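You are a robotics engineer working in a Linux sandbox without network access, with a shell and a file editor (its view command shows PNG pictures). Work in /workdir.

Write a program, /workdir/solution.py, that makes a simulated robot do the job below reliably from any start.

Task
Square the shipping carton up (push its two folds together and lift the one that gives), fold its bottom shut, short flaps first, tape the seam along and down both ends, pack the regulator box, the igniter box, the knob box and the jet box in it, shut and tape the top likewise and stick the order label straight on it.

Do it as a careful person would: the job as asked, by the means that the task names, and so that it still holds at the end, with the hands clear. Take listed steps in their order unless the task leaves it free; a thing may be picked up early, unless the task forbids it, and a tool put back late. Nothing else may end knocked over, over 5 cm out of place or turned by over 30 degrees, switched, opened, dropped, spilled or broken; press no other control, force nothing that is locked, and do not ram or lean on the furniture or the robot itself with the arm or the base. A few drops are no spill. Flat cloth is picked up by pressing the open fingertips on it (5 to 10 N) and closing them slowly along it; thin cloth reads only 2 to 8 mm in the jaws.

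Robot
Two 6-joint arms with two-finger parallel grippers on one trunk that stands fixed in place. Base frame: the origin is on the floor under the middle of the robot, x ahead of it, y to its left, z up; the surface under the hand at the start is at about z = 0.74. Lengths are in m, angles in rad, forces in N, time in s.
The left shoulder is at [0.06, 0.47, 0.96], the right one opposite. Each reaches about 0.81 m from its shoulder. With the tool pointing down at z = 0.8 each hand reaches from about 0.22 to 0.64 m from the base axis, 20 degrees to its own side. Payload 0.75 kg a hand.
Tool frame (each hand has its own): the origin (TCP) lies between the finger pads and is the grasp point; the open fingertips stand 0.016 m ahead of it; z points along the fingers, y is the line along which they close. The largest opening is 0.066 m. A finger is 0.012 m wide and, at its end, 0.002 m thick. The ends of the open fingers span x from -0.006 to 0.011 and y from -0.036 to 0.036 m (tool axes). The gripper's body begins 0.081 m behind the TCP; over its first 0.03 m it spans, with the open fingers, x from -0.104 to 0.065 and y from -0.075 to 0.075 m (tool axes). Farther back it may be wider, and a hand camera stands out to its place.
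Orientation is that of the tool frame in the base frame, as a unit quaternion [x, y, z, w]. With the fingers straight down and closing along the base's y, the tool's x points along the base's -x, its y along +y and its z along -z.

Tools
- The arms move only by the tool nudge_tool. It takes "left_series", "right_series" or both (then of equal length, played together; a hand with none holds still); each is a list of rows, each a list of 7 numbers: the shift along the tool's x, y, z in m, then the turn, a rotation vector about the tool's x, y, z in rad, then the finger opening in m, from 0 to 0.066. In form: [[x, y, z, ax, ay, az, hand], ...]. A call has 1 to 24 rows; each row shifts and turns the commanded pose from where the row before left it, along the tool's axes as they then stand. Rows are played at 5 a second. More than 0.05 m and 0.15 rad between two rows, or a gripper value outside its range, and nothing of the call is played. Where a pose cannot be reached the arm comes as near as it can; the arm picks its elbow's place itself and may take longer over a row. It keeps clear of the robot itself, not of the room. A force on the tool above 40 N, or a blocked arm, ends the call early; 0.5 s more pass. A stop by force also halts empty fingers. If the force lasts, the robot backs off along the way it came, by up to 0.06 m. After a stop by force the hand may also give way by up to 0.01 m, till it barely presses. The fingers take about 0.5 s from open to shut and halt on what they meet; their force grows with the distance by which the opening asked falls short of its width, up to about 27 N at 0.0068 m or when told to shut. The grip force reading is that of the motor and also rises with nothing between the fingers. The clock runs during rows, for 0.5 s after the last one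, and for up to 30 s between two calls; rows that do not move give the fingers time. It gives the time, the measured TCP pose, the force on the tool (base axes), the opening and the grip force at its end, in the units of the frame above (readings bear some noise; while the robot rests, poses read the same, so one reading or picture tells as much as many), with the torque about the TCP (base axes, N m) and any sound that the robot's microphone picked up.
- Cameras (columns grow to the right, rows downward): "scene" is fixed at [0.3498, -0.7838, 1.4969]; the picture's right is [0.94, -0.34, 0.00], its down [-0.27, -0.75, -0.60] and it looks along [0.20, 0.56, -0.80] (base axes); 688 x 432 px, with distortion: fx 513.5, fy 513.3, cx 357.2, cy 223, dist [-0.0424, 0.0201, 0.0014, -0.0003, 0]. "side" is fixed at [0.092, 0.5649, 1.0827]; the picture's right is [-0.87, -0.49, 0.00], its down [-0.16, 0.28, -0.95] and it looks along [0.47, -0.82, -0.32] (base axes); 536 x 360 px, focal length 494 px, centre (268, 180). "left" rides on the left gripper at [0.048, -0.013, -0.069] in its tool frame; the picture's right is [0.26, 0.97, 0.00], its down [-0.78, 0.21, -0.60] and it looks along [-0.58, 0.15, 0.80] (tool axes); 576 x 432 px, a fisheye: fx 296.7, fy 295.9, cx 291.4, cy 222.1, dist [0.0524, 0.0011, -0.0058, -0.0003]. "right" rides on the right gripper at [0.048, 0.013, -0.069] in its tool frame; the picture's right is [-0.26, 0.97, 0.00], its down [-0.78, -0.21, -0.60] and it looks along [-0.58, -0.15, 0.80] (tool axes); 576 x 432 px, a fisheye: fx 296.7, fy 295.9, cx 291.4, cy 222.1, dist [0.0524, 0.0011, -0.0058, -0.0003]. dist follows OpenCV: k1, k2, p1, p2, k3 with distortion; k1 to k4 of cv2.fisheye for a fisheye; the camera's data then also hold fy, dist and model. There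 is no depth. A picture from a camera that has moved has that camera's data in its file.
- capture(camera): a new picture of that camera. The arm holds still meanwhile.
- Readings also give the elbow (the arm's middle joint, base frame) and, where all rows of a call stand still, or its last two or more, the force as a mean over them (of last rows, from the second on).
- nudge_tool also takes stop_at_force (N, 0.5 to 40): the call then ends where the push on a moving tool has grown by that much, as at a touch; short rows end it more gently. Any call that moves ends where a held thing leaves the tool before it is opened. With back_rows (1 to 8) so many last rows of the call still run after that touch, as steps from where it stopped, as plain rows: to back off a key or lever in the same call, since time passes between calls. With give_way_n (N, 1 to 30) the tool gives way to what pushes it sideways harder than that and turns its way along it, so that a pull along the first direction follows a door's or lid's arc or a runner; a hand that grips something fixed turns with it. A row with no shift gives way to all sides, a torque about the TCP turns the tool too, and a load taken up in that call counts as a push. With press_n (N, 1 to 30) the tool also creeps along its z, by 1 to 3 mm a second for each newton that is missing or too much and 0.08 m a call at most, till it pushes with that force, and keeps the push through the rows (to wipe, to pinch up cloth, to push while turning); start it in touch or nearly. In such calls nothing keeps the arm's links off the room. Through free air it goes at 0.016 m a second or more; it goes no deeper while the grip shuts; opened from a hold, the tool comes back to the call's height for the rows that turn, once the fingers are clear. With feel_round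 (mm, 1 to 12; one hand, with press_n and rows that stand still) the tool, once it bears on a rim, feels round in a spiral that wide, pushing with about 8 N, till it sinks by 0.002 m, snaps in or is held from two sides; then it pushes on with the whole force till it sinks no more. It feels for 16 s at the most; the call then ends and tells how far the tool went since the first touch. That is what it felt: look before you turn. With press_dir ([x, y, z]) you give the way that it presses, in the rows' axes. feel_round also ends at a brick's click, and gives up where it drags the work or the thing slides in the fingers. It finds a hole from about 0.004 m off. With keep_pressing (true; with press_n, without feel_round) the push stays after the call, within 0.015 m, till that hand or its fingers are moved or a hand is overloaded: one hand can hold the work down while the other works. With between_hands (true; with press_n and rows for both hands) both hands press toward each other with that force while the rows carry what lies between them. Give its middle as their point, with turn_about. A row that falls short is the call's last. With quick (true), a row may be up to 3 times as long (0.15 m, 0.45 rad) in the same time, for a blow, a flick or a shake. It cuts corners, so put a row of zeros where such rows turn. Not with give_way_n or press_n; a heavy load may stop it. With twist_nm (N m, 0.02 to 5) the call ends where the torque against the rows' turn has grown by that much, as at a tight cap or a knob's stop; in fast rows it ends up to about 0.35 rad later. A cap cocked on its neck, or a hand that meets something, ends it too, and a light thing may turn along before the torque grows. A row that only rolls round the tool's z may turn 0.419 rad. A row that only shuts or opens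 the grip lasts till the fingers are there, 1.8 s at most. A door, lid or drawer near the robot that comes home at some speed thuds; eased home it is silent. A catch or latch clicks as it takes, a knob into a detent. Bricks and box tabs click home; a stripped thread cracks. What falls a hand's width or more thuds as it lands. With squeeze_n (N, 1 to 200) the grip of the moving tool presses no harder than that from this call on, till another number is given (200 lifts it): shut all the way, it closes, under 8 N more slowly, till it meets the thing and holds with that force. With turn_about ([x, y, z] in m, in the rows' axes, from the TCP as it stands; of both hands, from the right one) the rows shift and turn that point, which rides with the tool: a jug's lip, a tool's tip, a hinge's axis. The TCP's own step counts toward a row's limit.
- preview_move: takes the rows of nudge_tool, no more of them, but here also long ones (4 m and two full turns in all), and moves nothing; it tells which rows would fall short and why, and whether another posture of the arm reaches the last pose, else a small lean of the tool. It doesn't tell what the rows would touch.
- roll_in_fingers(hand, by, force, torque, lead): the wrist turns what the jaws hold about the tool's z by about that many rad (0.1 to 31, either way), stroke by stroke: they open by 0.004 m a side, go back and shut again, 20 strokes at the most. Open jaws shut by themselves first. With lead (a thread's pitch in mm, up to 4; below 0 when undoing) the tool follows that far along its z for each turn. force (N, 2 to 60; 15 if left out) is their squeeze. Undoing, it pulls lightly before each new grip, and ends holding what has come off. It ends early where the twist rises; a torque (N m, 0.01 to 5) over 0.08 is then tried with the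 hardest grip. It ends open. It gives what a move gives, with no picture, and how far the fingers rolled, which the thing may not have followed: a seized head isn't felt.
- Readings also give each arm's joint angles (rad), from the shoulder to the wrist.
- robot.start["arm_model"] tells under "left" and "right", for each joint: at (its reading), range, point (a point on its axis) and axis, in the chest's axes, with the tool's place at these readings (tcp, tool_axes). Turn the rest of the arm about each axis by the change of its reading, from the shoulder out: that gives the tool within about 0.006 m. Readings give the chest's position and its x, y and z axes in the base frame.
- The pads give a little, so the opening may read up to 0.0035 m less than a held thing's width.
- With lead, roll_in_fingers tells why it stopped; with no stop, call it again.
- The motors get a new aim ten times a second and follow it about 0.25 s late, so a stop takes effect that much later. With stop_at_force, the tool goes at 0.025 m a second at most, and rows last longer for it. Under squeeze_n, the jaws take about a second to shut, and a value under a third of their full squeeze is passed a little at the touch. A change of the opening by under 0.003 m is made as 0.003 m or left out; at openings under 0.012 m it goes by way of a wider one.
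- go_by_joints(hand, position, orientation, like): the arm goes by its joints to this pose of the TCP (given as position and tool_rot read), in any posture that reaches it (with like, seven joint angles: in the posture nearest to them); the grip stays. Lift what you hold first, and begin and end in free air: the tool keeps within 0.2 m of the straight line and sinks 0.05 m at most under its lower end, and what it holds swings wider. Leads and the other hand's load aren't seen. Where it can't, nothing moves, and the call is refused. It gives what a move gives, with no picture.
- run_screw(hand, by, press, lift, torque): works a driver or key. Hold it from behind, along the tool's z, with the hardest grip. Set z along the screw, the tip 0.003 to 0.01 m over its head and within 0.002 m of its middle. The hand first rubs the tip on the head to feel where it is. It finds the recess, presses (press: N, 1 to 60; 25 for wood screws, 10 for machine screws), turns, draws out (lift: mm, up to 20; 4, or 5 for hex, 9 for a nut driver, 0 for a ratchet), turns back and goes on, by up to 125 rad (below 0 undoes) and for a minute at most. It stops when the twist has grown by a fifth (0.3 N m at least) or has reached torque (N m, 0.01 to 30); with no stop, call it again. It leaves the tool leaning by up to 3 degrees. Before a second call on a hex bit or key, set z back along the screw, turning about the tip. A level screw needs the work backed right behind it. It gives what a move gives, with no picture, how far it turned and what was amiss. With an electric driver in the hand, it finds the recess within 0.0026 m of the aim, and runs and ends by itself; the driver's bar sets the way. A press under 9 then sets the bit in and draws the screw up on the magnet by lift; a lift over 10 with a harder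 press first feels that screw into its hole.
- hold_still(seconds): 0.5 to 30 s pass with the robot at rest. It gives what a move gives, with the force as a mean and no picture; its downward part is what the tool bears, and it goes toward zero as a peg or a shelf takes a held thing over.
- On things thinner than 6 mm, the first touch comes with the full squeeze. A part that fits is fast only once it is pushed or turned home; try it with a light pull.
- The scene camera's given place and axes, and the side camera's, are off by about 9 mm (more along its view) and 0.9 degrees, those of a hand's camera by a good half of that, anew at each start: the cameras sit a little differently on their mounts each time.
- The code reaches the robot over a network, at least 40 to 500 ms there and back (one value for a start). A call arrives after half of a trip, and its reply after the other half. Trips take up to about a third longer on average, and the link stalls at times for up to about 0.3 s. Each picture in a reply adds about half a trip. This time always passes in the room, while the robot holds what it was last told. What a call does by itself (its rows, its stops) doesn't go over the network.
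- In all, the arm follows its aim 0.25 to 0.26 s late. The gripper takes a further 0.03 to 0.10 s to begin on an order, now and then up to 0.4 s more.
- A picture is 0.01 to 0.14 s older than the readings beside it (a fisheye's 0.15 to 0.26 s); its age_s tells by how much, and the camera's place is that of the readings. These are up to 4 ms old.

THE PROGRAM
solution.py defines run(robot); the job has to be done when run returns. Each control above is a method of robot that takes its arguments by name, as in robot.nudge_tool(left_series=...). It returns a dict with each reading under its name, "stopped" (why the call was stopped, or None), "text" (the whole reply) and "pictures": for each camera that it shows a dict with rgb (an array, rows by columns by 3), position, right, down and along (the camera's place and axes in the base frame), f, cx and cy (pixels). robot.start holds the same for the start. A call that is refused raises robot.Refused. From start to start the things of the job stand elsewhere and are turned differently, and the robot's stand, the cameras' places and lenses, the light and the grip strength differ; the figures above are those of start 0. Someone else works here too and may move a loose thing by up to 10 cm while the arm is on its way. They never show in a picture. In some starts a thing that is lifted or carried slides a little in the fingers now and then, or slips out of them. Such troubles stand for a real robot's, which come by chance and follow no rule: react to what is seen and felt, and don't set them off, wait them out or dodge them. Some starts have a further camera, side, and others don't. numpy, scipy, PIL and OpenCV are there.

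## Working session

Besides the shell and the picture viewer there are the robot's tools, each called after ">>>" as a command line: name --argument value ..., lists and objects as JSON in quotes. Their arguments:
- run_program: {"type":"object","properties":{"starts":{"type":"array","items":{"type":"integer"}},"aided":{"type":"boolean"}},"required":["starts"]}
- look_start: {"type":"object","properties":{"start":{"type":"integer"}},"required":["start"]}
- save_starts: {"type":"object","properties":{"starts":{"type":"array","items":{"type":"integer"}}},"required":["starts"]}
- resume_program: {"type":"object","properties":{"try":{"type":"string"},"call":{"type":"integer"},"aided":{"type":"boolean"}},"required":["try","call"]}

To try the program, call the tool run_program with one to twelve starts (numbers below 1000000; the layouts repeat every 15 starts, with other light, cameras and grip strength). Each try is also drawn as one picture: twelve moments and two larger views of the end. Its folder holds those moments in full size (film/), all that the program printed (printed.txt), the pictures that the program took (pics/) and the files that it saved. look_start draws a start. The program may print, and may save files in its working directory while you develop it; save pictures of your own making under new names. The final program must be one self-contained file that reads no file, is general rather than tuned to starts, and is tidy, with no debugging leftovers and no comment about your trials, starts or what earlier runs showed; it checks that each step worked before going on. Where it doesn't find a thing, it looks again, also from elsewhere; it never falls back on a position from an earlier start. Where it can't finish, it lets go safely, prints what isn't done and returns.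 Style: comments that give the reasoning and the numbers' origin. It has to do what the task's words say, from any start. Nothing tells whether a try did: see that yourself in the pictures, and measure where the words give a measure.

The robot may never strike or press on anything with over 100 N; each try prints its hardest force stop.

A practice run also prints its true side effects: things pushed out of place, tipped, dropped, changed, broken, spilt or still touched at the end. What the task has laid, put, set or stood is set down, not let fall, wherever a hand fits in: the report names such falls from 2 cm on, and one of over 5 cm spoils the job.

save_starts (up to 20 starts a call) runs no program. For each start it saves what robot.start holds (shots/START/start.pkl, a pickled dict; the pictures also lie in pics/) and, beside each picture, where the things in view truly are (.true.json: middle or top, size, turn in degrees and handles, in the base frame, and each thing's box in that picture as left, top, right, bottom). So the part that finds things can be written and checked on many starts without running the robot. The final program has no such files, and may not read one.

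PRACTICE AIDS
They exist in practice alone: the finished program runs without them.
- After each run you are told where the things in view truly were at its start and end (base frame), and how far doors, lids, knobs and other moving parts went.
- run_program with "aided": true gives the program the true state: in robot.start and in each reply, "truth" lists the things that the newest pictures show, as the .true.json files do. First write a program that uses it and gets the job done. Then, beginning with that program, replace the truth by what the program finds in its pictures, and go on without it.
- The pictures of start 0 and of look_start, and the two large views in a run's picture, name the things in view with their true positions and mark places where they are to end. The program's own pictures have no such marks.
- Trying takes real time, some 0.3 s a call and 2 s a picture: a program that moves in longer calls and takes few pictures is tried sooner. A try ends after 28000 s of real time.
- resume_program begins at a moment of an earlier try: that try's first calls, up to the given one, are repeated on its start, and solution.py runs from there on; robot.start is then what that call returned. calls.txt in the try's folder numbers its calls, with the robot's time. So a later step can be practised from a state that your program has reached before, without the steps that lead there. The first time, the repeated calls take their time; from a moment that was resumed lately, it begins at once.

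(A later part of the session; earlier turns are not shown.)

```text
truly, at the start (base frame, m): shipping carton middle [0.504, -0.134, 0.742], turned -90.0 degrees; regulator box middle [0.425, 0.059, 0.759], turned 41.0 degrees; shipping carton inside top [0.459, -0.134, 0.828], turned -90.0 degrees; igniter box middle [0.354, 0.223, 0.755], turned -17.0 degrees; knob box middle [0.532, 0.149, 0.759], turned 177.0 degrees; jet box middle [0.513, 0.256, 0.753], turned 31.0 degrees; order label middle [0.624, 0.142, 0.815], turned -90.0 degrees; shipping carton left bottom flap middle [0.414, -0.098, 0.749], turned to 0.0 degrees (shut 90.0, open 0.0); shipping carton front bottom flap middle [0.41, -0.134, 0.742], turned to 0.0 degrees (shut 90.0, open 0.0); shipping carton left wall middle [0.504, -0.098, 0.749], turned to 2.0 degrees (shut 90.0, open 0.0); shipping carton back bottom flap middle [0.41, -0.303, 0.752], turned to 0.0 degrees (shut 90.0, open 0.0); shipping carton right bottom flap middle [0.414, -0.339, 0.745], turned to -0.0 degrees (shut 90.0, open 0.0); shipping carton back wall middle [0.504, -0.303, 0.752], turned to 178.0 degrees (shut 90.0, open 0.0); shipping carton left top flap middle [0.594, -0.098, 0.749], turned to 0.0 degrees (shut 90.0, open 0.0); shipping carton front top flap middle [0.598, -0.134, 0.742], turned to 0.0 degrees (shut 90.0, open 0.0); shipping carton right wall middle [0.504, -0.339, 0.745], turned to 2.0 degrees (shut 90.0, open 0.0)
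truly, at the end (base frame, m): shipping carton middle [0.454, -0.012, 0.792], turned -41.0 degrees; regulator box middle [0.441, -0.115, 0.766], turned -132.0 degrees; shipping carton inside top [0.397, -0.078, 0.748], turned -41.0 degrees; igniter box middle [0.446, -0.119, 0.8], turned 48.0 degrees; knob box middle [0.385, -0.069, 0.765], turned 138.0 degrees; jet box middle [0.391, -0.074, 0.796], turned -42.0 degrees; order label middle [0.429, -0.04, 0.845], turned -131.0 degrees; rack post middle [0.539, 0.493, 0.806], turned -90.0 degrees; rack post middle [0.539, 0.443, 0.806], turned -90.0 degrees
truly, parts that move: shipping carton left bottom flap turns from 90 (shut) to 0 (open) degrees: 0 at the start, 0 to 154 on the way, 89.7 at the end; shipping carton front bottom flap turns from 90 (shut) to 0 (open) degrees: 0 at the start, -2.7 to 90.3 on the way, 90 at the end; shipping carton left wall turns from 90 (shut) to 0 (open) degrees: 2 at the start, 2 to 135 on the way, 88.8 at the end; shipping carton back bottom flap turns from 90 (shut) to 0 (open) degrees: 0 at the start, -2 to 90.4 on the way, 90 at the end; shipping carton right bottom flap turns from 90 (shut) to 0 (open) degrees: -0 at the start, -0 to 159.9 on the way, 89.7 at the end; shipping carton back wall turns from 90 (shut) to 0 (open) degrees: 178 at the start, 45 to 178 on the way, 91.2 at the end; shipping carton left top flap turns from 90 (shut) to 0 (open) degrees: 0 at the start, 0 to 155.7 on the way, 90 at the end; shipping carton front top flap turns from 90 (shut) to 0 (open) degrees: 0 at the start, -52 to 90.3 on the way, 90.3 at the end
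Mishap in 'pack the regulator box': stopped in row 11 (left hand): the held thing left the tool; the commanded pose is now the measured one
again: pack the regulator box

start 1040: the program ran to its end; ended at 1458 s after 693 calls; force stops 0; side effects: none; picture: runs/127_start1040/film.png
truly, at the start (base frame, m): shipping carton middle [0.454, -0.184, 0.742], turned -90.0 degrees; regulator box middle [0.425, 0.032, 0.759], turned -42.0 degrees; shipping carton inside top [0.409, -0.184, 0.828], turned -90.0 degrees; igniter box middle [0.352, 0.157, 0.755], turned -135.0 degrees; knob box middle [0.549, -0.023, 0.759], turned -32.0 degrees; jet box middle [0.491, 0.134, 0.753], turned -14.0 degrees; order label middle [0.574, 0.092, 0.815], turned -90.0 degrees; shipping carton left bottom flap middle [0.364, -0.148, 0.749], turned to 0.0 degrees (shut 90.0, open 0.0); shipping carton front bottom flap middle [0.36, -0.184, 0.742], turned to 0.0 degrees (shut 90.0, open 0.0); shipping carton left wall middle [0.454, -0.148, 0.749], turned to 2.0 degrees (shut 90.0, open 0.0); shipping carton back bottom flap middle [0.36, -0.353, 0.752], turned to 0.0 degrees (shut 90.0, open 0.0); shipping carton back wall middle [0.454, -0.353, 0.752], turned to 178.0 degrees (shut 90.0, open 0.0); shipping carton left top flap middle [0.544, -0.148, 0.749], turned to 0.0 degrees (shut 90.0, open 0.0); shipping carton front top flap middle [0.548, -0.184, 0.742], turned to 0.0 degrees (shut 90.0, open 0.0); shipping carton right bottom flap middle [0.364, -0.389, 0.745], turned to -0.0 degrees (shut 90.0, open 0.0); shipping carton right wall middle [0.454, -0.389, 0.745], turned to 2.0 degrees (shut 90.0, open 0.0)
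truly, at the end (base frame, m): shipping carton middle [0.45, -0.004, 0.792], turned -37.0 degrees; regulator box middle [0.447, -0.108, 0.766], turned 52.0 degrees; shipping carton inside top [0.397, -0.073, 0.748], turned -37.0 degrees; igniter box middle [0.446, -0.109, 0.8], turned 52.0 degrees; knob box middle [0.387, -0.066, 0.764], turned -38.0 degrees; jet box middle [0.39, -0.069, 0.796], turned -37.0 degrees; order label middle [0.427, -0.036, 0.845], turned -128.0 degrees; rack post middle [0.489, 0.443, 0.806], turned -90.0 degrees; rack post middle [0.489, 0.393, 0.806], turned -90.0 degrees; short burner tube middle [0.39, 0.514, 0.749], turned -89.0 degrees
truly, parts that move: shipping carton left bottom flap turns from 90 (shut) to 0 (open) degrees: 0 at the start, 0 to 156.1 on the way, 89.7 at the end; shipping carton front bottom flap turns from 90 (shut) to 0 (open) degrees: 0 at the start, -2.6 to 90.3 on the way, 90 at the end; shipping carton left wall turns from 90 (shut) to 0 (open) degrees: 2 at the start, 2 to 135 on the way, 87.9 at the end; shipping carton back bottom flap turns from 90 (shut) to 0 (open) degrees: 0 at the start, -2.4 to 90.3 on the way, 90 at the end; shipping carton back wall turns from 90 (shut) to 0 (open) degrees: 178 at the start, 45 to 178 on the way, 92.1 at the end; shipping carton left top flap turns from 90 (shut) to 0 (open) degrees: 0 at the start, 0 to 161.5 on the way, 90.2 at the end; shipping carton front top flap turns from 90 (shut) to 0 (open) degrees: 0 at the start, -54.1 to 90.3 on the way, 90.3 at the end; shipping carton right bottom flap turns from 90 (shut) to 0 (open) degrees: -0 at the start, -0 to 164 on the way, 89.7 at the end
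Mishap in 'make room': the knob box sits askew in the fingers
again: make room

start 1041: the program ran to its end; ended at 1376 s after 623 calls; force stops 0; side effects: none; picture: runs/127_start1041/film.png
truly, at the start (base frame, m): shipping carton middle [0.428, -0.135, 0.742], turned -68.0 degrees; regulator box middle [0.438, 0.262, 0.759], turned -101.0 degrees; shipping carton inside top [0.387, -0.152, 0.828], turned -68.0 degrees; igniter box middle [0.347, 0.1, 0.755], turned 65.0 degrees; knob box middle [0.448, 0.065, 0.759], turned -110.0 degrees; jet box middle [0.336, 0.271, 0.753], turned -14.0 degrees; order label middle [0.603, 0.1, 0.815], turned -96.0 degrees; shipping carton left bottom flap middle [0.331, -0.137, 0.749], turned to 0.0 degrees (shut 90.0, open 0.0); shipping carton left wall middle [0.415, -0.103, 0.749], turned to 2.0 degrees (shut 90.0, open 0.0); shipping carton front bottom flap middle [0.341, -0.171, 0.742], turned to 0.0 degrees (shut 90.0, open 0.0); shipping carton left top flap middle [0.498, -0.069, 0.749], turned to 0.0 degrees (shut 90.0, open 0.0); shipping carton front top flap middle [0.515, -0.1, 0.742], turned to 0.0 degrees (shut 90.0, open 0.0); rack post middle [0.489, 0.443, 0.806], turned -90.0 degrees; shipping carton back bottom flap middle [0.405, -0.328, 0.752], turned to 0.0 degrees (shut 90.0, open 0.0); shipping carton back wall middle [0.492, -0.293, 0.752], turned to 178.0 degrees (shut 90.0, open 0.0); label feeder middle [0.629, 0.097, 0.777], turned -96.0 degrees
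truly, at the end (base frame, m): shipping carton middle [0.45, -0.004, 0.792], turned -42.0 degrees; regulator box middle [0.443, -0.112, 0.766], turned 48.0 degrees; shipping carton inside top [0.392, -0.069, 0.748], turned -42.0 degrees; igniter box middle [0.442, -0.11, 0.8], turned 49.0 degrees; knob box middle [0.383, -0.064, 0.764], turned -41.0 degrees; jet box middle [0.387, -0.067, 0.796], turned 139.0 degrees; order label middle [0.422, -0.035, 0.845], turned -131.0 degrees; brass thumb nut middle [0.36, 0.493, 0.761], turned -90.0 degrees; brass thumb nut middle [0.304, 0.493, 0.761], turned -90.0 degrees; parts board middle [0.399, 0.469, 0.753], turned -90.0 degrees
truly, parts that move: shipping carton left bottom flap turns from 90 (shut) to 0 (open) degrees: 0 at the start, 0 to 165.6 on the way, 89.7 at the end; shipping carton left wall turns from 90 (shut) to 0 (open) degrees: 2 at the start, 2 to 135 on the way, 87.8 at the end; shipping carton front bottom flap turns from 90 (shut) to 0 (open) degrees: 0 at the start, -2.4 to 90.4 on the way, 90 at the end; shipping carton left top flap turns from 90 (shut) to 0 (open) degrees: 0 at the start, 0 to 157.4 on the way, 90 at the end; shipping carton front top flap turns from 90 (shut) to 0 (open) degrees: 0 at the start, -54.9 to 90.3 on the way, 90.3 at the end; shipping carton back bottom flap turns from 90 (shut) to 0 (open) degrees: 0 at the start, -1.7 to 90.4 on the way, 90 at the end; shipping carton back wall turns from 90 (shut) to 0 (open) degrees: 178 at the start, 45 to 178 on the way, 92.2 at the end; shipping carton right bottom flap turns from 90 (shut) to 0 (open) degrees: -0 at the start, -0 to 162.7 on the way, 89.7 at the end

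start 1042: the program ran to its end; ended at 1468 s after 687 calls; force stops 0; side effects: none; picture: runs/127_start1042/film.png
truly, at the start (base frame, m): shipping carton middle [0.454, -0.084, 0.742], turned -90.0 degrees; regulator box middle [0.336, 0.142, 0.759], turned 29.0 degrees; shipping carton inside top [0.409, -0.084, 0.828], turned -90.0 degrees; igniter box middle [0.348, 0.297, 0.755], turned -43.0 degrees; knob box middle [0.536, 0.083, 0.759], turned -76.0 degrees; jet box middle [0.483, 0.19, 0.753], turned -76.0 degrees; order label middle [0.574, 0.192, 0.815], turned -90.0 degrees; shipping carton left bottom flap middle [0.364, -0.048, 0.749], turned to 0.0 degrees (shut 90.0, open 0.0); shipping carton front bottom flap middle [0.36, -0.084, 0.742], turned to 0.0 degrees (shut 90.0, open 0.0); shipping carton left wall middle [0.454, -0.048, 0.749], turned to 2.0 degrees (shut 90.0, open 0.0); shipping carton back bottom flap middle [0.36, -0.253, 0.752], turned to 0.0 degrees (shut 90.0, open 0.0); shipping carton back wall middle [0.454, -0.253, 0.752], turned to 178.0 degrees (shut 90.0, open 0.0); shipping carton right bottom flap middle [0.364, -0.289, 0.745], turned to -0.0 degrees (shut 90.0, open 0.0); shipping carton right wall middle [0.454, -0.289, 0.745], turned to 2.0 degrees (shut 90.0, open 0.0); shipping carton left top flap middle [0.544, -0.048, 0.749], turned to 0.0 degrees (shut 90.0, open 0.0); shipping carton front top flap middle [0.548, -0.084, 0.742], turned to 0.0 degrees (shut 90.0, open 0.0)
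truly, at the end (base frame, m): shipping carton middle [0.451, -0.01, 0.792], turned -43.0 degrees; regulator box middle [0.44, -0.114, 0.766], turned -135.0 degrees; shipping carton inside top [0.391, -0.073, 0.748], turned -43.0 degrees; igniter box middle [0.442, -0.121, 0.8], turned -134.0 degrees; knob box middle [0.386, -0.064, 0.764], turned -133.0 degrees; jet box middle [0.387, -0.069, 0.796], turned 137.0 degrees; order label middle [0.421, -0.041, 0.845], turned -134.0 degrees; rack post middle [0.489, 0.493, 0.806], turned -90.0 degrees; rack post middle [0.489, 0.543, 0.806], turned -90.0 degrees; brass thumb nut middle [0.36, 0.543, 0.761], turned -90.0 degrees; brass thumb nut middle [0.416, 0.543, 0.761], turned -90.0 degrees; brass thumb nut middle [0.304, 0.543, 0.761], turned -90.0 degrees; parts board middle [0.399, 0.519, 0.753], turned -90.0 degrees
truly, parts that move: shipping carton left bottom flap turns from 90 (shut) to 0 (open) degrees: 0 at the start, 0 to 154.4 on the way, 89.7 at the end; shipping carton front bottom flap turns from 90 (shut) to 0 (open) degrees: 0 at the start, -2.5 to 90.3 on the way, 90 at the end; shipping carton left wall turns from 90 (shut) to 0 (open) degrees: 2 at the start, 2 to 135 on the way, 88.1 at the end; shipping carton back bottom flap turns from 90 (shut) to 0 (open) degrees: 0 at the start, -0.4 to 90.3 on the way, 90 at the end; shipping carton back wall turns from 90 (shut) to 0 (open) degrees: 178 at the start, 45 to 178 on the way, 91.9 at the end; shipping carton right bottom flap turns from 90 (shut) to 0 (open) degrees: -0 at the start, -0 to 158.4 on the way, 89.7 at the end; shipping carton right wall turns from 90 (shut) to 0 (open) degrees: 2 at the start, 2 to 135 on the way, 88.1 at the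 end; shipping carton left top flap turns from 90 (shut) to 0 (open) degrees: 0 at the start, 0 to 155.6 on the way, 90 at the end
Mishap in 'pack the regulator box': the regulator box was not gripped
again: pack the regulator box

start 1043: the program ran to its end; ended at 1316 s after 607 calls; force stops 0; side effects: none; picture: runs/127_start1043/film.png
truly, at the start (base frame, m): shipping carton middle [0.439, -0.166, 0.742], turned -84.0 degrees; regulator box middle [0.401, 0.112, 0.759], turned -75.0 degrees; shipping carton inside top [0.395, -0.171, 0.828], turned -84.0 degrees; igniter box middle [0.501, 0.209, 0.755], turned 177.0 degrees; knob box middle [0.501, 0.091, 0.759], turned -97.0 degrees; jet box middle [0.434, 0.291, 0.753], turned -87.0 degrees; order label middle [0.668, 0.168, 0.815], turned -108.0 degrees; shipping carton left bottom flap middle [0.346, -0.14, 0.749], turned to 0.0 degrees (shut 90.0, open 0.0); shipping carton front bottom flap middle [0.346, -0.176, 0.742], turned to 0.0 degrees (shut 90.0, open 0.0); shipping carton left wall middle [0.436, -0.132, 0.749], turned to 2.0 degrees (shut 90.0, open 0.0); rack post middle [0.539, 0.443, 0.806], turned -90.0 degrees; shipping carton left top flap middle [0.525, -0.123, 0.749], turned to 0.0 degrees (shut 90.0, open 0.0); shipping carton back bottom flap middle [0.363, -0.345, 0.752], turned to 0.0 degrees (shut 90.0, open 0.0); shipping carton front top flap middle [0.532, -0.157, 0.742], turned to 0.0 degrees (shut 90.0, open 0.0); shipping carton back wall middle [0.456, -0.336, 0.752], turned to 178.0 degrees (shut 90.0, open 0.0); parts board middle [0.449, 0.469, 0.753], turned -90.0 degrees
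truly, at the end (base frame, m): shipping carton middle [0.448, -0.005, 0.792], turned -43.0 degrees; regulator box middle [0.44, -0.117, 0.766], turned 47.0 degrees; shipping carton inside top [0.388, -0.069, 0.748], turned -43.0 degrees; igniter box middle [0.438, -0.114, 0.8], turned -134.0 degrees; knob box middle [0.383, -0.064, 0.764], turned -44.0 degrees; jet box middle [0.388, -0.067, 0.796], turned 136.0 degrees; order label middle [0.419, -0.038, 0.845], turned -134.0 degrees; rack post middle [0.539, 0.493, 0.806], turned -90.0 degrees; brass thumb nut middle [0.354, 0.493, 0.761], turned -90.0 degrees; rack post middle [0.539, 0.443, 0.806], turned -90.0 degrees; brass thumb nut middle [0.41, 0.493, 0.761], turned -90.0 degrees
truly, parts that move: shipping carton left bottom flap turns from 90 (shut) to 0 (open) degrees: 0 at the start, 0 to 155.7 on the way, 89.7 at the end; shipping carton front bottom flap turns from 90 (shut) to 0 (open) degrees: 0 at the start, -2.3 to 90.3 on the way, 90 at the end; shipping carton left wall turns from 90 (shut) to 0 (open) degrees: 2 at the start, 2 to 135 on the way, 87.8 at the end; shipping carton left top flap turns from 90 (shut) to 0 (open) degrees: 0 at the start, 0 to 161.4 on the way, 90.1 at the end; shipping carton back bottom flap turns from 90 (shut) to 0 (open) degrees: 0 at the start, -1.5 to 90.3 on the way, 90 at the end; shipping carton front top flap turns from 90 (shut) to 0 (open) degrees: 0 at the start, -52.7 to 90.3 on the way, 90.3 at the end; shipping carton back wall turns from 90 (shut) to 0 (open) degrees: 178 at the start, 45 to 178 on the way, 92.2 at the end; shipping carton back top flap turns from 90 (shut) to 0 (open) degrees: 0 at the start, -51.7 to 90.3 on the way, 89.8 at the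 end

start 1044: the program ran to its end; ended at 1327 s after 629 calls; force stops 0; side effects: none; picture: runs/127_start1044/film.png
truly, at the start (base frame, m): shipping carton middle [0.454, -0.134, 0.742], turned -90.0 degrees; regulator box middle [0.346, 0.039, 0.759], turned -180.0 degrees; shipping carton inside top [0.409, -0.134, 0.828], turned -90.0 degrees; igniter box middle [0.525, 0.033, 0.755], turned -83.0 degrees; knob box middle [0.381, 0.23, 0.759], turned 145.0 degrees; jet box middle [0.473, 0.181, 0.753], turned -9.0 degrees; order label middle [0.574, 0.142, 0.815], turned -90.0 degrees; shipping carton left bottom flap middle [0.364, -0.098, 0.749], turned to 0.0 degrees (shut 90.0, open 0.0); shipping carton front bottom flap middle [0.36, -0.134, 0.742], turned to 0.0 degrees (shut 90.0, open 0.0); label feeder middle [0.6, 0.141, 0.777], turned -90.0 degrees; rack post middle [0.489, 0.443, 0.806], turned -90.0 degrees; shipping carton left wall middle [0.454, -0.098, 0.749], turned to 2.0 degrees (shut 90.0, open 0.0); shipping carton back bottom flap middle [0.36, -0.303, 0.752], turned to 0.0 degrees (shut 90.0, open 0.0); rack post middle [0.489, 0.493, 0.806], turned -90.0 degrees; parts board middle [0.399, 0.469, 0.753], turned -90.0 degrees; brass thumb nut middle [0.36, 0.493, 0.761], turned -90.0 degrees
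truly, at the end (base frame, m): shipping carton middle [0.463, 0.005, 0.792], turned -43.0 degrees; regulator box middle [0.454, -0.101, 0.766], turned -133.0 degrees; shipping carton inside top [0.405, -0.059, 0.748], turned -43.0 degrees; igniter box middle [0.451, -0.099, 0.8], turned -133.0 degrees; knob box middle [0.401, -0.048, 0.764], turned -133.0 degrees; jet box middle [0.4, -0.053, 0.796], turned -43.0 degrees; order label middle [0.436, -0.024, 0.845], turned -132.0 degrees; rack post middle [0.489, 0.443, 0.806], turned -90.0 degrees
truly, parts that move: shipping carton left bottom flap turns from 90 (shut) to 0 (open) degrees: 0 at the start, 0 to 160.7 on the way, 89.7 at the end; shipping carton front bottom flap turns from 90 (shut) to 0 (open) degrees: 0 at the start, -2.5 to 90.3 on the way, 90 at the end; shipping carton left wall turns from 90 (shut) to 0 (open) degrees: 2 at the start, 2 to 135 on the way, 87.9 at the end; shipping carton back bottom flap turns from 90 (shut) to 0 (open) degrees: 0 at the start, -1.5 to 90.3 on the way, 90 at the end; shipping carton right bottom flap turns from 90 (shut) to 0 (open) degrees: -0 at the start, -0 to 161.1 on the way, 89.7 at the end; shipping carton back wall turns from 90 (shut) to 0 (open) degrees: 178 at the start, 45 to 178 on the way, 92.1 at the end; shipping carton left top flap turns from 90 (shut) to 0 (open) degrees: 0 at the start, 0 to 162 on the way, 90 at the end; shipping carton right wall turns from 90 (shut) to 0 (open) degrees: 2 at the start, 2 to 135 on the way, 87.9 at the end

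start 1045: the program ran to its end; ended at 1571 s after 659 calls; force stops 0; side effects: none; picture: runs/127_start1045/film.png
truly, at the start (base frame, m): shipping carton middle [0.448, -0.143, 0.742], turned -92.0 degrees; regulator box middle [0.369, 0.103, 0.759], turned -36.0 degrees; shipping carton inside top [0.403, -0.141, 0.828], turned -92.0 degrees; igniter box middle [0.41, 0.286, 0.755], turned -32.0 degrees; knob box middle [0.475, 0.046, 0.759], turned 136.0 degrees; jet box middle [0.562, 0.074, 0.753], turned 86.0 degrees; order label middle [0.537, 0.233, 0.815], turned -107.0 degrees; shipping carton left bottom flap middle [0.359, -0.105, 0.749], turned to 0.0 degrees (shut 90.0, open 0.0); shipping carton front bottom flap middle [0.354, -0.14, 0.742], turned to 0.0 degrees (shut 90.0, open 0.0); shipping carton left wall middle [0.449, -0.108, 0.749], turned to 2.0 degrees (shut 90.0, open 0.0); shipping carton back bottom flap middle [0.348, -0.309, 0.752], turned to 0.0 degrees (shut 90.0, open 0.0); shipping carton left top flap middle [0.539, -0.111, 0.749], turned to 0.0 degrees (shut 90.0, open 0.0); shipping carton front top flap middle [0.542, -0.146, 0.742], turned to 0.0 degrees (shut 90.0, open 0.0); shipping carton back wall middle [0.442, -0.313, 0.752], turned to 178.0 degrees (shut 90.0, open 0.0); shipping carton right bottom flap middle [0.351, -0.345, 0.745], turned to -0.0 degrees (shut 90.0, open 0.0); label feeder middle [0.562, 0.226, 0.777], turned -107.0 degrees
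truly, at the end (base frame, m): shipping carton middle [0.451, -0.003, 0.792], turned -40.0 degrees; regulator box middle [0.443, -0.109, 0.766], turned -131.0 degrees; shipping carton inside top [0.395, -0.069, 0.748], turned -40.0 degrees; igniter box middle [0.447, -0.111, 0.8], turned 50.0 degrees; knob box middle [0.388, -0.061, 0.764], turned 139.0 degrees; jet box middle [0.394, -0.066, 0.796], turned -41.0 degrees; order label middle [0.423, -0.037, 0.845], turned -131.0 degrees; rack post middle [0.489, 0.443, 0.806], turned -90.0 degrees; brass thumb nut middle [0.304, 0.493, 0.761], turned -90.0 degrees; short burner tube middle [0.39, 0.564, 0.749], turned -89.0 degrees; red tape gun middle [0.477, -0.507, 0.769], turned 0.0 degrees; parts board middle [0.399, 0.469, 0.753], turned -90.0 degrees
truly, parts that move: shipping carton left bottom flap turns from 90 (shut) to 0 (open) degrees: 0 at the start, 0 to 157 on the way, 89.7 at the end; shipping carton front bottom flap turns from 90 (shut) to 0 (open) degrees: 0 at the start, -2.7 to 90.4 on the way, 90 at the end; shipping carton left wall turns from 90 (shut) to 0 (open) degrees: 2 at the start, 2 to 135 on the way, 87.7 at the end; shipping carton back bottom flap turns from 90 (shut) to 0 (open) degrees: 0 at the start, -1.1 to 90.4 on the way, 90 at the end; shipping carton left top flap turns from 90 (shut) to 0 (open) degrees: 0 at the start, 0 to 159.8 on the way, 90.3 at the end; shipping carton front top flap turns from 90 (shut) to 0 (open) degrees: 0 at the start, -53.6 to 90.3 on the way, 90.3 at the end; shipping carton back wall turns from 90 (shut) to 0 (open) degrees: 178 at the start, 45 to 178 on the way, 92.3 at the end; shipping carton right bottom flap turns from 90 (shut) to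 0 (open) degrees: -0 at the start, -0 to 157.5 on the way, 89.7 at the end
Mishap in 'make room': the regulator box was not gripped
again: make room

start 1046: the program ran to its end; ended at 1469 s after 694 calls; force stops 0; side effects: none; picture: runs/127_start1046/film.png
truly, at the start (base frame, m): shipping carton middle [0.419, -0.263, 0.742], turned -84.0 degrees; regulator box middle [0.398, -0.045, 0.759], turned 137.0 degrees; shipping carton inside top [0.374, -0.267, 0.828], turned -84.0 degrees; igniter box middle [0.47, 0.119, 0.755], turned -91.0 degrees; knob box middle [0.497, -0.049, 0.759], turned 96.0 degrees; jet box middle [0.335, 0.115, 0.753], turned -176.0 degrees; order label middle [0.574, 0.042, 0.815], turned -90.0 degrees; shipping carton left bottom flap middle [0.326, -0.237, 0.749], turned to 0.0 degrees (shut 90.0, open 0.0); shipping carton front bottom flap middle [0.325, -0.272, 0.742], turned to 0.0 degrees (shut 90.0, open 0.0); shipping carton left wall middle [0.415, -0.228, 0.749], turned to 2.0 degrees (shut 90.0, open 0.0); label feeder middle [0.6, 0.041, 0.777], turned -90.0 degrees; shipping carton left top flap middle [0.505, -0.219, 0.749], turned to 0.0 degrees (shut 90.0, open 0.0); shipping carton front top flap middle [0.512, -0.254, 0.742], turned to 0.0 degrees (shut 90.0, open 0.0); shipping carton back bottom flap middle [0.342, -0.441, 0.752], turned to 0.0 degrees (shut 90.0, open 0.0); rack post middle [0.489, 0.343, 0.806], turned -90.0 degrees; shipping carton back wall middle [0.436, -0.432, 0.752], turned to 178.0 degrees (shut 90.0, open 0.0)
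truly, at the end (base frame, m): shipping carton middle [0.466, -0.003, 0.792], turned -43.0 degrees; regulator box middle [0.458, -0.109, 0.766], turned -133.0 degrees; igniter box middle [0.457, -0.109, 0.8], turned 47.0 degrees; knob box middle [0.403, -0.061, 0.764], turned 48.0 degrees; jet box middle [0.402, -0.062, 0.796], turned 136.0 degrees; order label middle [0.438, -0.033, 0.845], turned -134.0 degrees; rack post middle [0.489, 0.343, 0.806], turned -90.0 degrees; short burner tube middle [0.39, 0.524, 0.749], turned -90.0 degrees; short burner tube middle [0.39, 0.464, 0.749], turned -89.0 degrees
truly, parts that move: shipping carton left bottom flap turns from 90 (shut) to 0 (open) degrees: 0 at the start, 0 to 166 on the way, 89.7 at the end; shipping carton front bottom flap turns from 90 (shut) to 0 (open) degrees: 0 at the start, -2.6 to 90.4 on the way, 90 at the end; shipping carton left wall turns from 90 (shut) to 0 (open) degrees: 2 at the start, 2 to 135 on the way, 87.8 at the end; shipping carton left top flap turns from 90 (shut) to 0 (open) degrees: 0 at the start, 0 to 160 on the way, 90 at the end; shipping carton front top flap turns from 90 (shut) to 0 (open) degrees: 0 at the start, -54.5 to 90.3 on the way, 90.3 at the end; shipping carton back bottom flap turns from 90 (shut) to 0 (open) degrees: 0 at the start, -1 to 90.4 on the way, 90 at the end; shipping carton back wall turns from 90 (shut) to 0 (open) degrees: 178 at the start, 45 to 178 on the way, 92.2 at the end; shipping carton right bottom flap turns from 90 (shut) to 0 (open) degrees: -0 at the start, -0 to 156.1 on the way, 89.7 at the end
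Mishap in 'pack the igniter box': the igniter box was not gripped
again: pack the igniter box

start 1047: the program ran to its end; ended at 1370 s after 626 calls; force stops 0; side effects: none; picture: runs/127_start1047/film.png
truly, at the start (base frame, m): shipping carton middle [0.383, -0.103, 0.742], turned -81.0 degrees; regulator box middle [0.384, 0.077, 0.759], turned -101.0 degrees; shipping carton inside top [0.339, -0.11, 0.828], turned -81.0 degrees; igniter box middle [0.414, 0.276, 0.755], turned -82.0 degrees; knob box middle [0.55, 0.029, 0.759], turned 5.0 degrees; jet box middle [0.409, 0.191, 0.753], turned -116.0 degrees; order label middle [0.572, 0.134, 0.815], turned -88.0 degrees; shipping carton left bottom flap middle [0.289, -0.082, 0.749], turned to 0.0 degrees (shut 90.0, open 0.0); shipping carton front bottom flap middle [0.29, -0.118, 0.742], turned to 0.0 degrees (shut 90.0, open 0.0); shipping carton left wall middle [0.377, -0.068, 0.749], turned to 2.0 degrees (shut 90.0, open 0.0); shipping carton back bottom flap middle [0.318, -0.285, 0.752], turned to 0.0 degrees (shut 90.0, open 0.0); shipping carton back wall middle [0.41, -0.27, 0.752], turned to 178.0 degrees (shut 90.0, open 0.0); shipping carton left top flap middle [0.466, -0.054, 0.749], turned to 0.0 degrees (shut 90.0, open 0.0); shipping carton front top flap middle [0.476, -0.088, 0.742], turned to 0.0 degrees (shut 90.0, open 0.0); shipping carton right bottom flap middle [0.327, -0.319, 0.745], turned to -0.0 degrees (shut 90.0, open 0.0); shipping carton right wall middle [0.416, -0.305, 0.745], turned to 2.0 degrees (shut 90.0, open 0.0)
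truly, at the end (base frame, m): shipping carton middle [0.455, -0.008, 0.792], turned -40.0 degrees; regulator box middle [0.45, -0.118, 0.766], turned 49.0 degrees; shipping carton inside top [0.399, -0.074, 0.748], turned -40.0 degrees; igniter box middle [0.451, -0.119, 0.8], turned 50.0 degrees; knob box middle [0.39, -0.068, 0.764], turned -41.0 degrees; jet box middle [0.395, -0.072, 0.796], turned 140.0 degrees; order label middle [0.427, -0.04, 0.845], turned -132.0 degrees; rack post middle [0.489, 0.493, 0.806], turned -90.0 degrees; rack post middle [0.489, 0.443, 0.806], turned -90.0 degrees; brass thumb nut middle [0.36, 0.493, 0.761], turned -90.0 degrees; brass thumb nut middle [0.416, 0.493, 0.761], turned -90.0 degrees; brass thumb nut middle [0.304, 0.493, 0.761], turned -90.0 degrees
truly, parts that move: shipping carton left bottom flap turns from 90 (shut) to 0 (open) degrees: 0 at the start, 0 to 159.2 on the way, 89.7 at the end; shipping carton front bottom flap turns from 90 (shut) to 0 (open) degrees: 0 at the start, -2.5 to 90.3 on the way, 90 at the end; shipping carton left wall turns from 90 (shut) to 0 (open) degrees: 2 at the start, 2 to 135 on the way, 88.8 at the end; shipping carton back bottom flap turns from 90 (shut) to 0 (open) degrees: 0 at the start, -1.8 to 90.3 on the way, 90 at the end; shipping carton back wall turns from 90 (shut) to 0 (open) degrees: 178 at the start, 45 to 178 on the way, 91.2 at the end; shipping carton left top flap turns from 90 (shut) to 0 (open) degrees: 0 at the start, 0 to 155.4 on the way, 90 at the end; shipping carton front top flap turns from 90 (shut) to 0 (open) degrees: 0 at the start, -52.8 to 90.3 on the way, 90.3 at the end; shipping carton right bottom flap turns from 90 (shut) to 0 (open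) degrees: -0 at the start, -0 to 159.6 on the way, 89.7 at the end
```

```bash
cd /workdir && dev/sum 127 2>&1 | head -80; grep -h "fold lag" runs/127_*/printed.txt | head -100
```

```text
== runs/127_start1036
[6 from 5@211] stroke rip | rip rip, rip, rip rip, rip rip, rip, rip | rip rip | rip | 0.1 0.0
[6 from 5@211] taped [1 1 1] True
[16 from 15@503] stroke rip | rip, rip, rip rip, rip rip, rip, rip | rip rip | rip | 0.106 0.0007
[16 from 15@503] taped [1 1 1] True
[17 from 16@593] askew 0.730197105701393
== runs/127_start1037
[6 from 5@212] stroke rip | rip, rip, rip rip, rip rip, rip, rip | rip rip | rip | 0.1 0.0001
[6 from 5@212] taped [1 1 1] True
[16 from 15@501] stroke rip | rip rip, rip, rip rip, rip rip, rip, rip rip | rip rip | snap, rip | 0.1 0.0003
[16 from 15@501] taped [1 1 1] True
[17 from 16@590] askew 2.881285378311958
== runs/127_start1038
[1 from 0@47] MISHAP the regulator box was not gripped
[1 from 0@47] AGAIN make room
[1 from 0@47] MISHAP stopped in row 9 (left hand): the held thing left the tool; the commanded pose is now the measured one
[1 from 0@47] AGAIN make room
[6 from 5@264] stroke rip | rip rip, rip rip, rip, rip rip, rip, rip rip | rip rip | | 0.1 0.0001
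[6 from 5@264] taped [1 1 1] True
[16 from 15@560] stroke rip | rip, rip, rip rip, rip rip, rip, rip rip | rip rip | snap, rip | 0.106 0.0
[16 from 15@560] taped [1 1 1] True
[17 from 16@649] askew 0.6266863420927109
== runs/127_start1039
[6 from 5@175] stroke rip | rip, rip, rip rip, rip rip, rip, rip | rip rip | rip | 0.1 0.0002
[6 from 5@175] taped [1 1 1] True
[10 from 9@302] MISHAP stopped in row 11 (left hand): the held thing left the tool; the commanded pose is now the measured one
[10 from 9@302] AGAIN pack the regulator box
[16 from 15@498] stroke rip | rip, rip, rip rip, rip rip, rip, rip | rip rip | rip | 0.1 0.0002
[16 from 15@498] taped [1 1 1] True
[17 from 16@585] askew 0.1636484855403637
== runs/127_start1040
[1 from 0@47] MISHAP the knob box sits askew in the fingers
[1 from 0@47] AGAIN make room
[6 from 5@276] stroke rip | rip rip, rip, rip rip, rip rip, rip, rip | rip rip | rip | 0.1 0.0
[6 from 5@276] taped [1 1 1] True
[16 from 15@559] stroke rip | rip, rip, rip rip, rip rip, rip, rip | rip rip | rip, snap, rip | 0.1 0.0
[16 from 15@559] taped [1 1 1] True
[17 from 16@647] askew 0.0869365993205804
== runs/127_start1041
[6 from 5@188] stroke rip, rip | rip, rip, rip rip, rip rip, rip, rip | rip rip | rip | 0.1 0.0
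[6 from 5@188] taped [1 1 1] True
[16 from 15@479] stroke rip, rip | rip, rip rip, rip rip, rip, rip | rip rip | rip, snap, rip | 0.1 0.0002
[16 from 15@479] taped [1 1 1] True
[17 from 16@575] askew 0.17528253351636636
== runs/127_start1042
[6 from 5@209] stroke rip | rip rip rip, rip rip, rip, rip rip | rip rip | | 0.1 0.0002
[6 from 5@209] taped [1 1 1] True
[10 from 9@344] MISHAP the regulator box was not gripped
[10 from 9@344] AGAIN pack the regulator box
[16 from 15@544] stroke rip | rip, rip, rip rip, rip rip, rip, rip rip | rip | rip | 0.112 0.0002
[16 from 15@544] taped [1 1 1] True
[17 from 16@639] askew 0.03022054199215063
== runs/127_start1043
[6 from 5@184] stroke rip | rip rip, rip, rip rip, rip rip, rip, rip | rip rip | rip | 0.1 0.0
[6 from 5@184] taped [1 1 1] True
[16 from 15@470] stroke rip | rip, rip rip, rip rip, rip | rip | rip | 0.106 0.0
[16 from 15@470] taped [1 1 1] True
[17 from 16@559] askew 0.2822522532765106
== runs/127_start1044
[6 from 5@202] stroke rip | rip rip, rip, rip rip, rip rip, rip, rip | rip | rip | 0.1 0.0003
[6 from 5@202] taped [1 1 1] True
[16 from 15@486] stroke rip | rip rip, rip, rip rip, rip rip, rip, rip, rip rip | rip | rip, snap, rip | 0.106 0.0003
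[16 from 15@486] taped [1 1 1] True
[17 from 16@582] askew 0.04617308848045809
== runs/127_start1045
[1 from 0@47] MISHAP the regulator box was not gripped
[1 from 0@47] AGAIN make room
[6 from 5@225] stroke rip | rip rip, rip rip, rip rip, rip rip | rip | rip | 0.1 0.0003
[6 from 5@225] taped [1 1 1] True
[16 from 15@515] stroke rip | rip rip, rip, rip rip, rip rip, rip, rip rip | rip | rip, snap, rip | 0.1 0.0003
[16 from 15@515] taped [1 1 1] True
[17 from 16@612] askew 0.750370229801888
== runs/127_start1046
[6 from 5@227] stroke rip | rip rip, rip, rip rip, rip rip, rip, rip | rip rip | rip | 0.1 0.0
[6 from 5@227] taped [1 1 1] True
[11 from 10@389] MISHAP the igniter box was not gripped
[11 from 10@389] AGAIN pack the igniter box
[16 from 15@558] stroke rip, rip | rip, rip, rip rip, rip rip, rip, rip rip | rip rip | snap, rip | 0.1 0.0
[16 from 15@558] taped [1 1 1] True
[17 from 16@648] askew 1.2132316453809722
```

```bash
cd /workdir && grep -n "lag" src/g_flaps.py | head -20; grep -hi "lag" runs/127_*/printed.txt | head -80
```

```text
145:        log("fold lag", [round(np.linalg.norm(arm.pose[0] - pose(arm, 40)[0]) * 1000) for arm in arms])  #D
```

```bash
cd /workdir && grep -h "in hand\|STALLED\|REALIGN" runs/127_*/printed.txt | cut -c1-200 | head -120
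```

```text
(no output)
```

```bash
cd /workdir && ls runs/127_start1036; cat dev/sum; cat dev/lg; sed -n 110,175p src/g_flaps.py
```

```text
calls.txt
film
film.png
log.txt
pics
printed.txt
shot_001.pkl
shot_002.pkl
shot_003.pkl
shot_004.pkl
shot_005.pkl
shot_006.pkl
shot_007.pkl
shot_008.pkl
shot_009.pkl
shot_010.pkl
shot_011.pkl
shot_012.pkl
shot_013.pkl
shot_014.pkl
shot_015.pkl
shot_016.pkl
shot_017.pkl
shot_018.pkl
shot_019.pkl
shot_020.pkl
shot_021.pkl
shot_022.pkl
shot_023.pkl
shot_024.pkl
shot_025.pkl
shot_026.pkl
shot_027.pkl
shot_028.pkl
shot_029.pkl
shot_030.pkl
shot_031.pkl
shot_032.pkl
shot_033.pkl
shot_034.pkl
shot_035.pkl
shot_036.pkl
shot_037.pkl
shot_038.pkl
shot_039.pkl
shot_040.pkl
shot_041.pkl
shot_042.pkl
shot_043.pkl
shot_044.pkl
shot_045.pkl
shot_046.pkl
shot_047.pkl
shot_048.pkl
shot_049.pkl
shot_050.pkl
shot_051.pkl
shot_052.pkl
shot_053.pkl
shot_054.pkl
shot_055.pkl
shot_056.pkl
shot_057.pkl
shot_058.pkl
shot_059.pkl
shot_060.pkl
shot_061.pkl
shot_062.pkl
shot_063.pkl
shot_064.pkl
shot_065.pkl
shot_066.pkl
shot_067.pkl
shot_068.pkl
shot_069.pkl
shot_070.pkl
shot_071.pkl
shot_072.pkl
shot_073.pkl
shot_074.pkl
shot_075.pkl
shot_076.pkl
shot_077.pkl
shot_078.pkl
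shot_079.pkl
shot_080.pkl
shot_081.pkl
shot_082.pkl
shot_083.pkl
shot_084.pkl
shot_085.pkl
shot_086.pkl
shot_087.pkl
shot_088.pkl
shot_089.pkl
shot_090.pkl
shot_091.pkl
shot_092.pkl
shot_093.pkl
shot_094.pkl
shot_095.pkl
shot_096.pkl
shot_097.pkl
shot_098.pkl
solution.py
state_0.pkl
state_1.pkl
state_10.pkl
state_11.pkl
state_12.pkl
state_13.pkl
state_14.pkl
state_15.pkl
state_16.pkl
state_17.pkl
state_18.pkl
state_2.pkl
state_3.pkl
state_4.pkl
state_5.pkl
state_6.pkl
state_7.pkl
state_8.pkl
state_9.pkl
state_gun.pkl
#!/bin/bash
# sum RUN : mishaps of all starts of a run
cd /workdir; for d in runs/$1_*; do echo "== $d"; RUN=$(basename $d) dev/lg "STEP|MISHAP|AGAIN|TROUBLE|stroke|taped|askew|NO CHAIN|SAVED" 130 | awk '/^STEP/{s=$2; next} /^SAVED/{if($2!="gun")c=$2"@"$5; else g=$5; next} {print "[" s " from " c "] " $0}'; done
#!/usr/bin/env python3
import sys,glob,re,os
d=os.environ.get('RUN') and sorted(glob.glob('/workdir/runs/'+os.environ['RUN']+'*'))[0] or sorted(glob.glob('/workdir/runs/*'))[-1]
calls=[(int(l.split()[0]),float(l.split()[1]),l.split()[3]) for l in open(d+'/calls.txt') if re.match(r'\d+ [\d.]+ s',l)]
for l in open(d+'/log.txt'):
    m=re.match(r'SAVED (\S+) clock ([\d.]+)',l)
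    if m: l=f"SAVED {m[1]} {os.path.basename(d)} call {min((c for c in calls if c[2]!='capture'),key=lambda c:abs(c[1]-float(m[2])))[0]}"
    l=re.sub(r' +',' ',l.rstrip()).replace('[ ','[').replace(' ]',']').replace('. ',' ').replace('.]',']').replace('-0 ','0 ').replace('-0]','0]')
    if re.search(sys.argv[1] if len(sys.argv)>1 else '.',l): print(l[:int(sys.argv[2]) if len(sys.argv)>2 else 200])
    carton = rig.things["carton"]

    def pose(arm, angle):
        return long_flap_pose(carton, arm, angle, 0.062, 0, 25, 0)

    hover(rig, rig.arms, pose, range(14, -60, -12), 0)
    sweep(rig, rig.arms, pose, 14, -58)
    sweep(rig, rig.arms, pose, -58, -5)
    rig.shift({arm: Z * 0.08 for arm in rig.arms})
    carton.pose[[4, 6]] = -22   # to which they come back from 58 degrees


def long_flaps_out(rig):
    carton = rig.things["carton"]
    return examine(rig, carton.altered([4, 6], -22), carton.altered([4, 6], 0))[0].pose[[4, 6]].max() < -10


def fold_long_flaps(rig):
    """Fold the long flaps over the short ones, and leave the left hand holding both down."""
    carton, (left, right) = rig.things["carton"], rig.arms
    # The fingertips come down just outside the flaps' edges, and to 24 mm below them.
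    folds = {arm: min(carton.pose[5 - arm.sign], 0) for arm in rig.arms}
    starts = {arm: np.array([FLAP * cos(fold) - 0.022, FLAP * sin(fold) - 0.013]) for arm, fold in folds.items()}
    first = min(map(bearing, starts.values()))

    def pose(arm, angle):
        start = bearing(starts[arm])
        radius = np.interp(angle, (start, 0, 40, 90), (np.linalg.norm(starts[arm]), 0.066, 0.066, 0.053))
        return long_flap_pose(carton, arm, max(angle, start), radius)

    def fold(arms, gap):
        """If a short flap has risen by over 10 degrees, the long one jams on its edge before 25 degrees.
        That leaves the hand 0.02 or more short at 40 degrees; it goes back before it would pierce the card."""
        hover(rig, arms, pose, np.linspace(first, 98, 12), gap)
        sweep(rig, arms, pose, first + 4, 40)
        log("fold lag", [round(np.linalg.norm(arm.pose[0] - pose(arm, 40)[0]) * 1000) for arm in arms])  #D
        if any(np.linalg.norm(arm.pose[0] - pose(arm, 40)[0]) > 0.025 for arm in arms):
            sweep(rig, arms, pose, 40, first)
            rig.back_off(*rig.arms)
            examine(rig, carton)
            shut_short_flaps(rig)
            raise Trouble("a long flap has jammed")
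        sweep(rig, arms, pose, 40, 98)

    def holding_down(arm, up):
        return arm.eased(tipped(carton.at(-0.072, -0.045, up), long_flap_axes(carton, arm, 0, 45)))

    def holding_shut(arm, up):
        return tipped(carton.at(0.012, 0.004, up), long_flap_axes(carton, arm, 0, 35))

    if carton.pose[[4, 6]].min() > 80:   # A faulty strip of tape holds them already.
        hover(rig, [left], holding_shut, (0.02, -0.016), OPEN)
        return rig.go({left: holding_shut(left, -0.016)}, 0.008, [left])
    if carton.upright:
        # The right short flap cannot be creased over the goods. So the right hand holds it down on them until
        # the first long flap lies on it. Either hand's push keeps the carton from sliding under the other's.
        hover(rig, [right], holding_down, (0.06, -0.04), 0)
        rig.go({right: holding_down(right, -0.04)}, 0.006, [right])
        rig.state()  #D
        fold([left], 0)
        rig.go({right: offset(right.aim, Z * 0.06, 0.06)}, 0.01)
        carton.pose[[4, 7]] = 90
        fold([right], 0)
    else:
        fold(rig.arms, 0.04)
    for left.grip, roll in ((0.02, 10), (0.04, 10), (OPEN, 10), (OPEN, 0))[2 * (not carton.upright):]:
```

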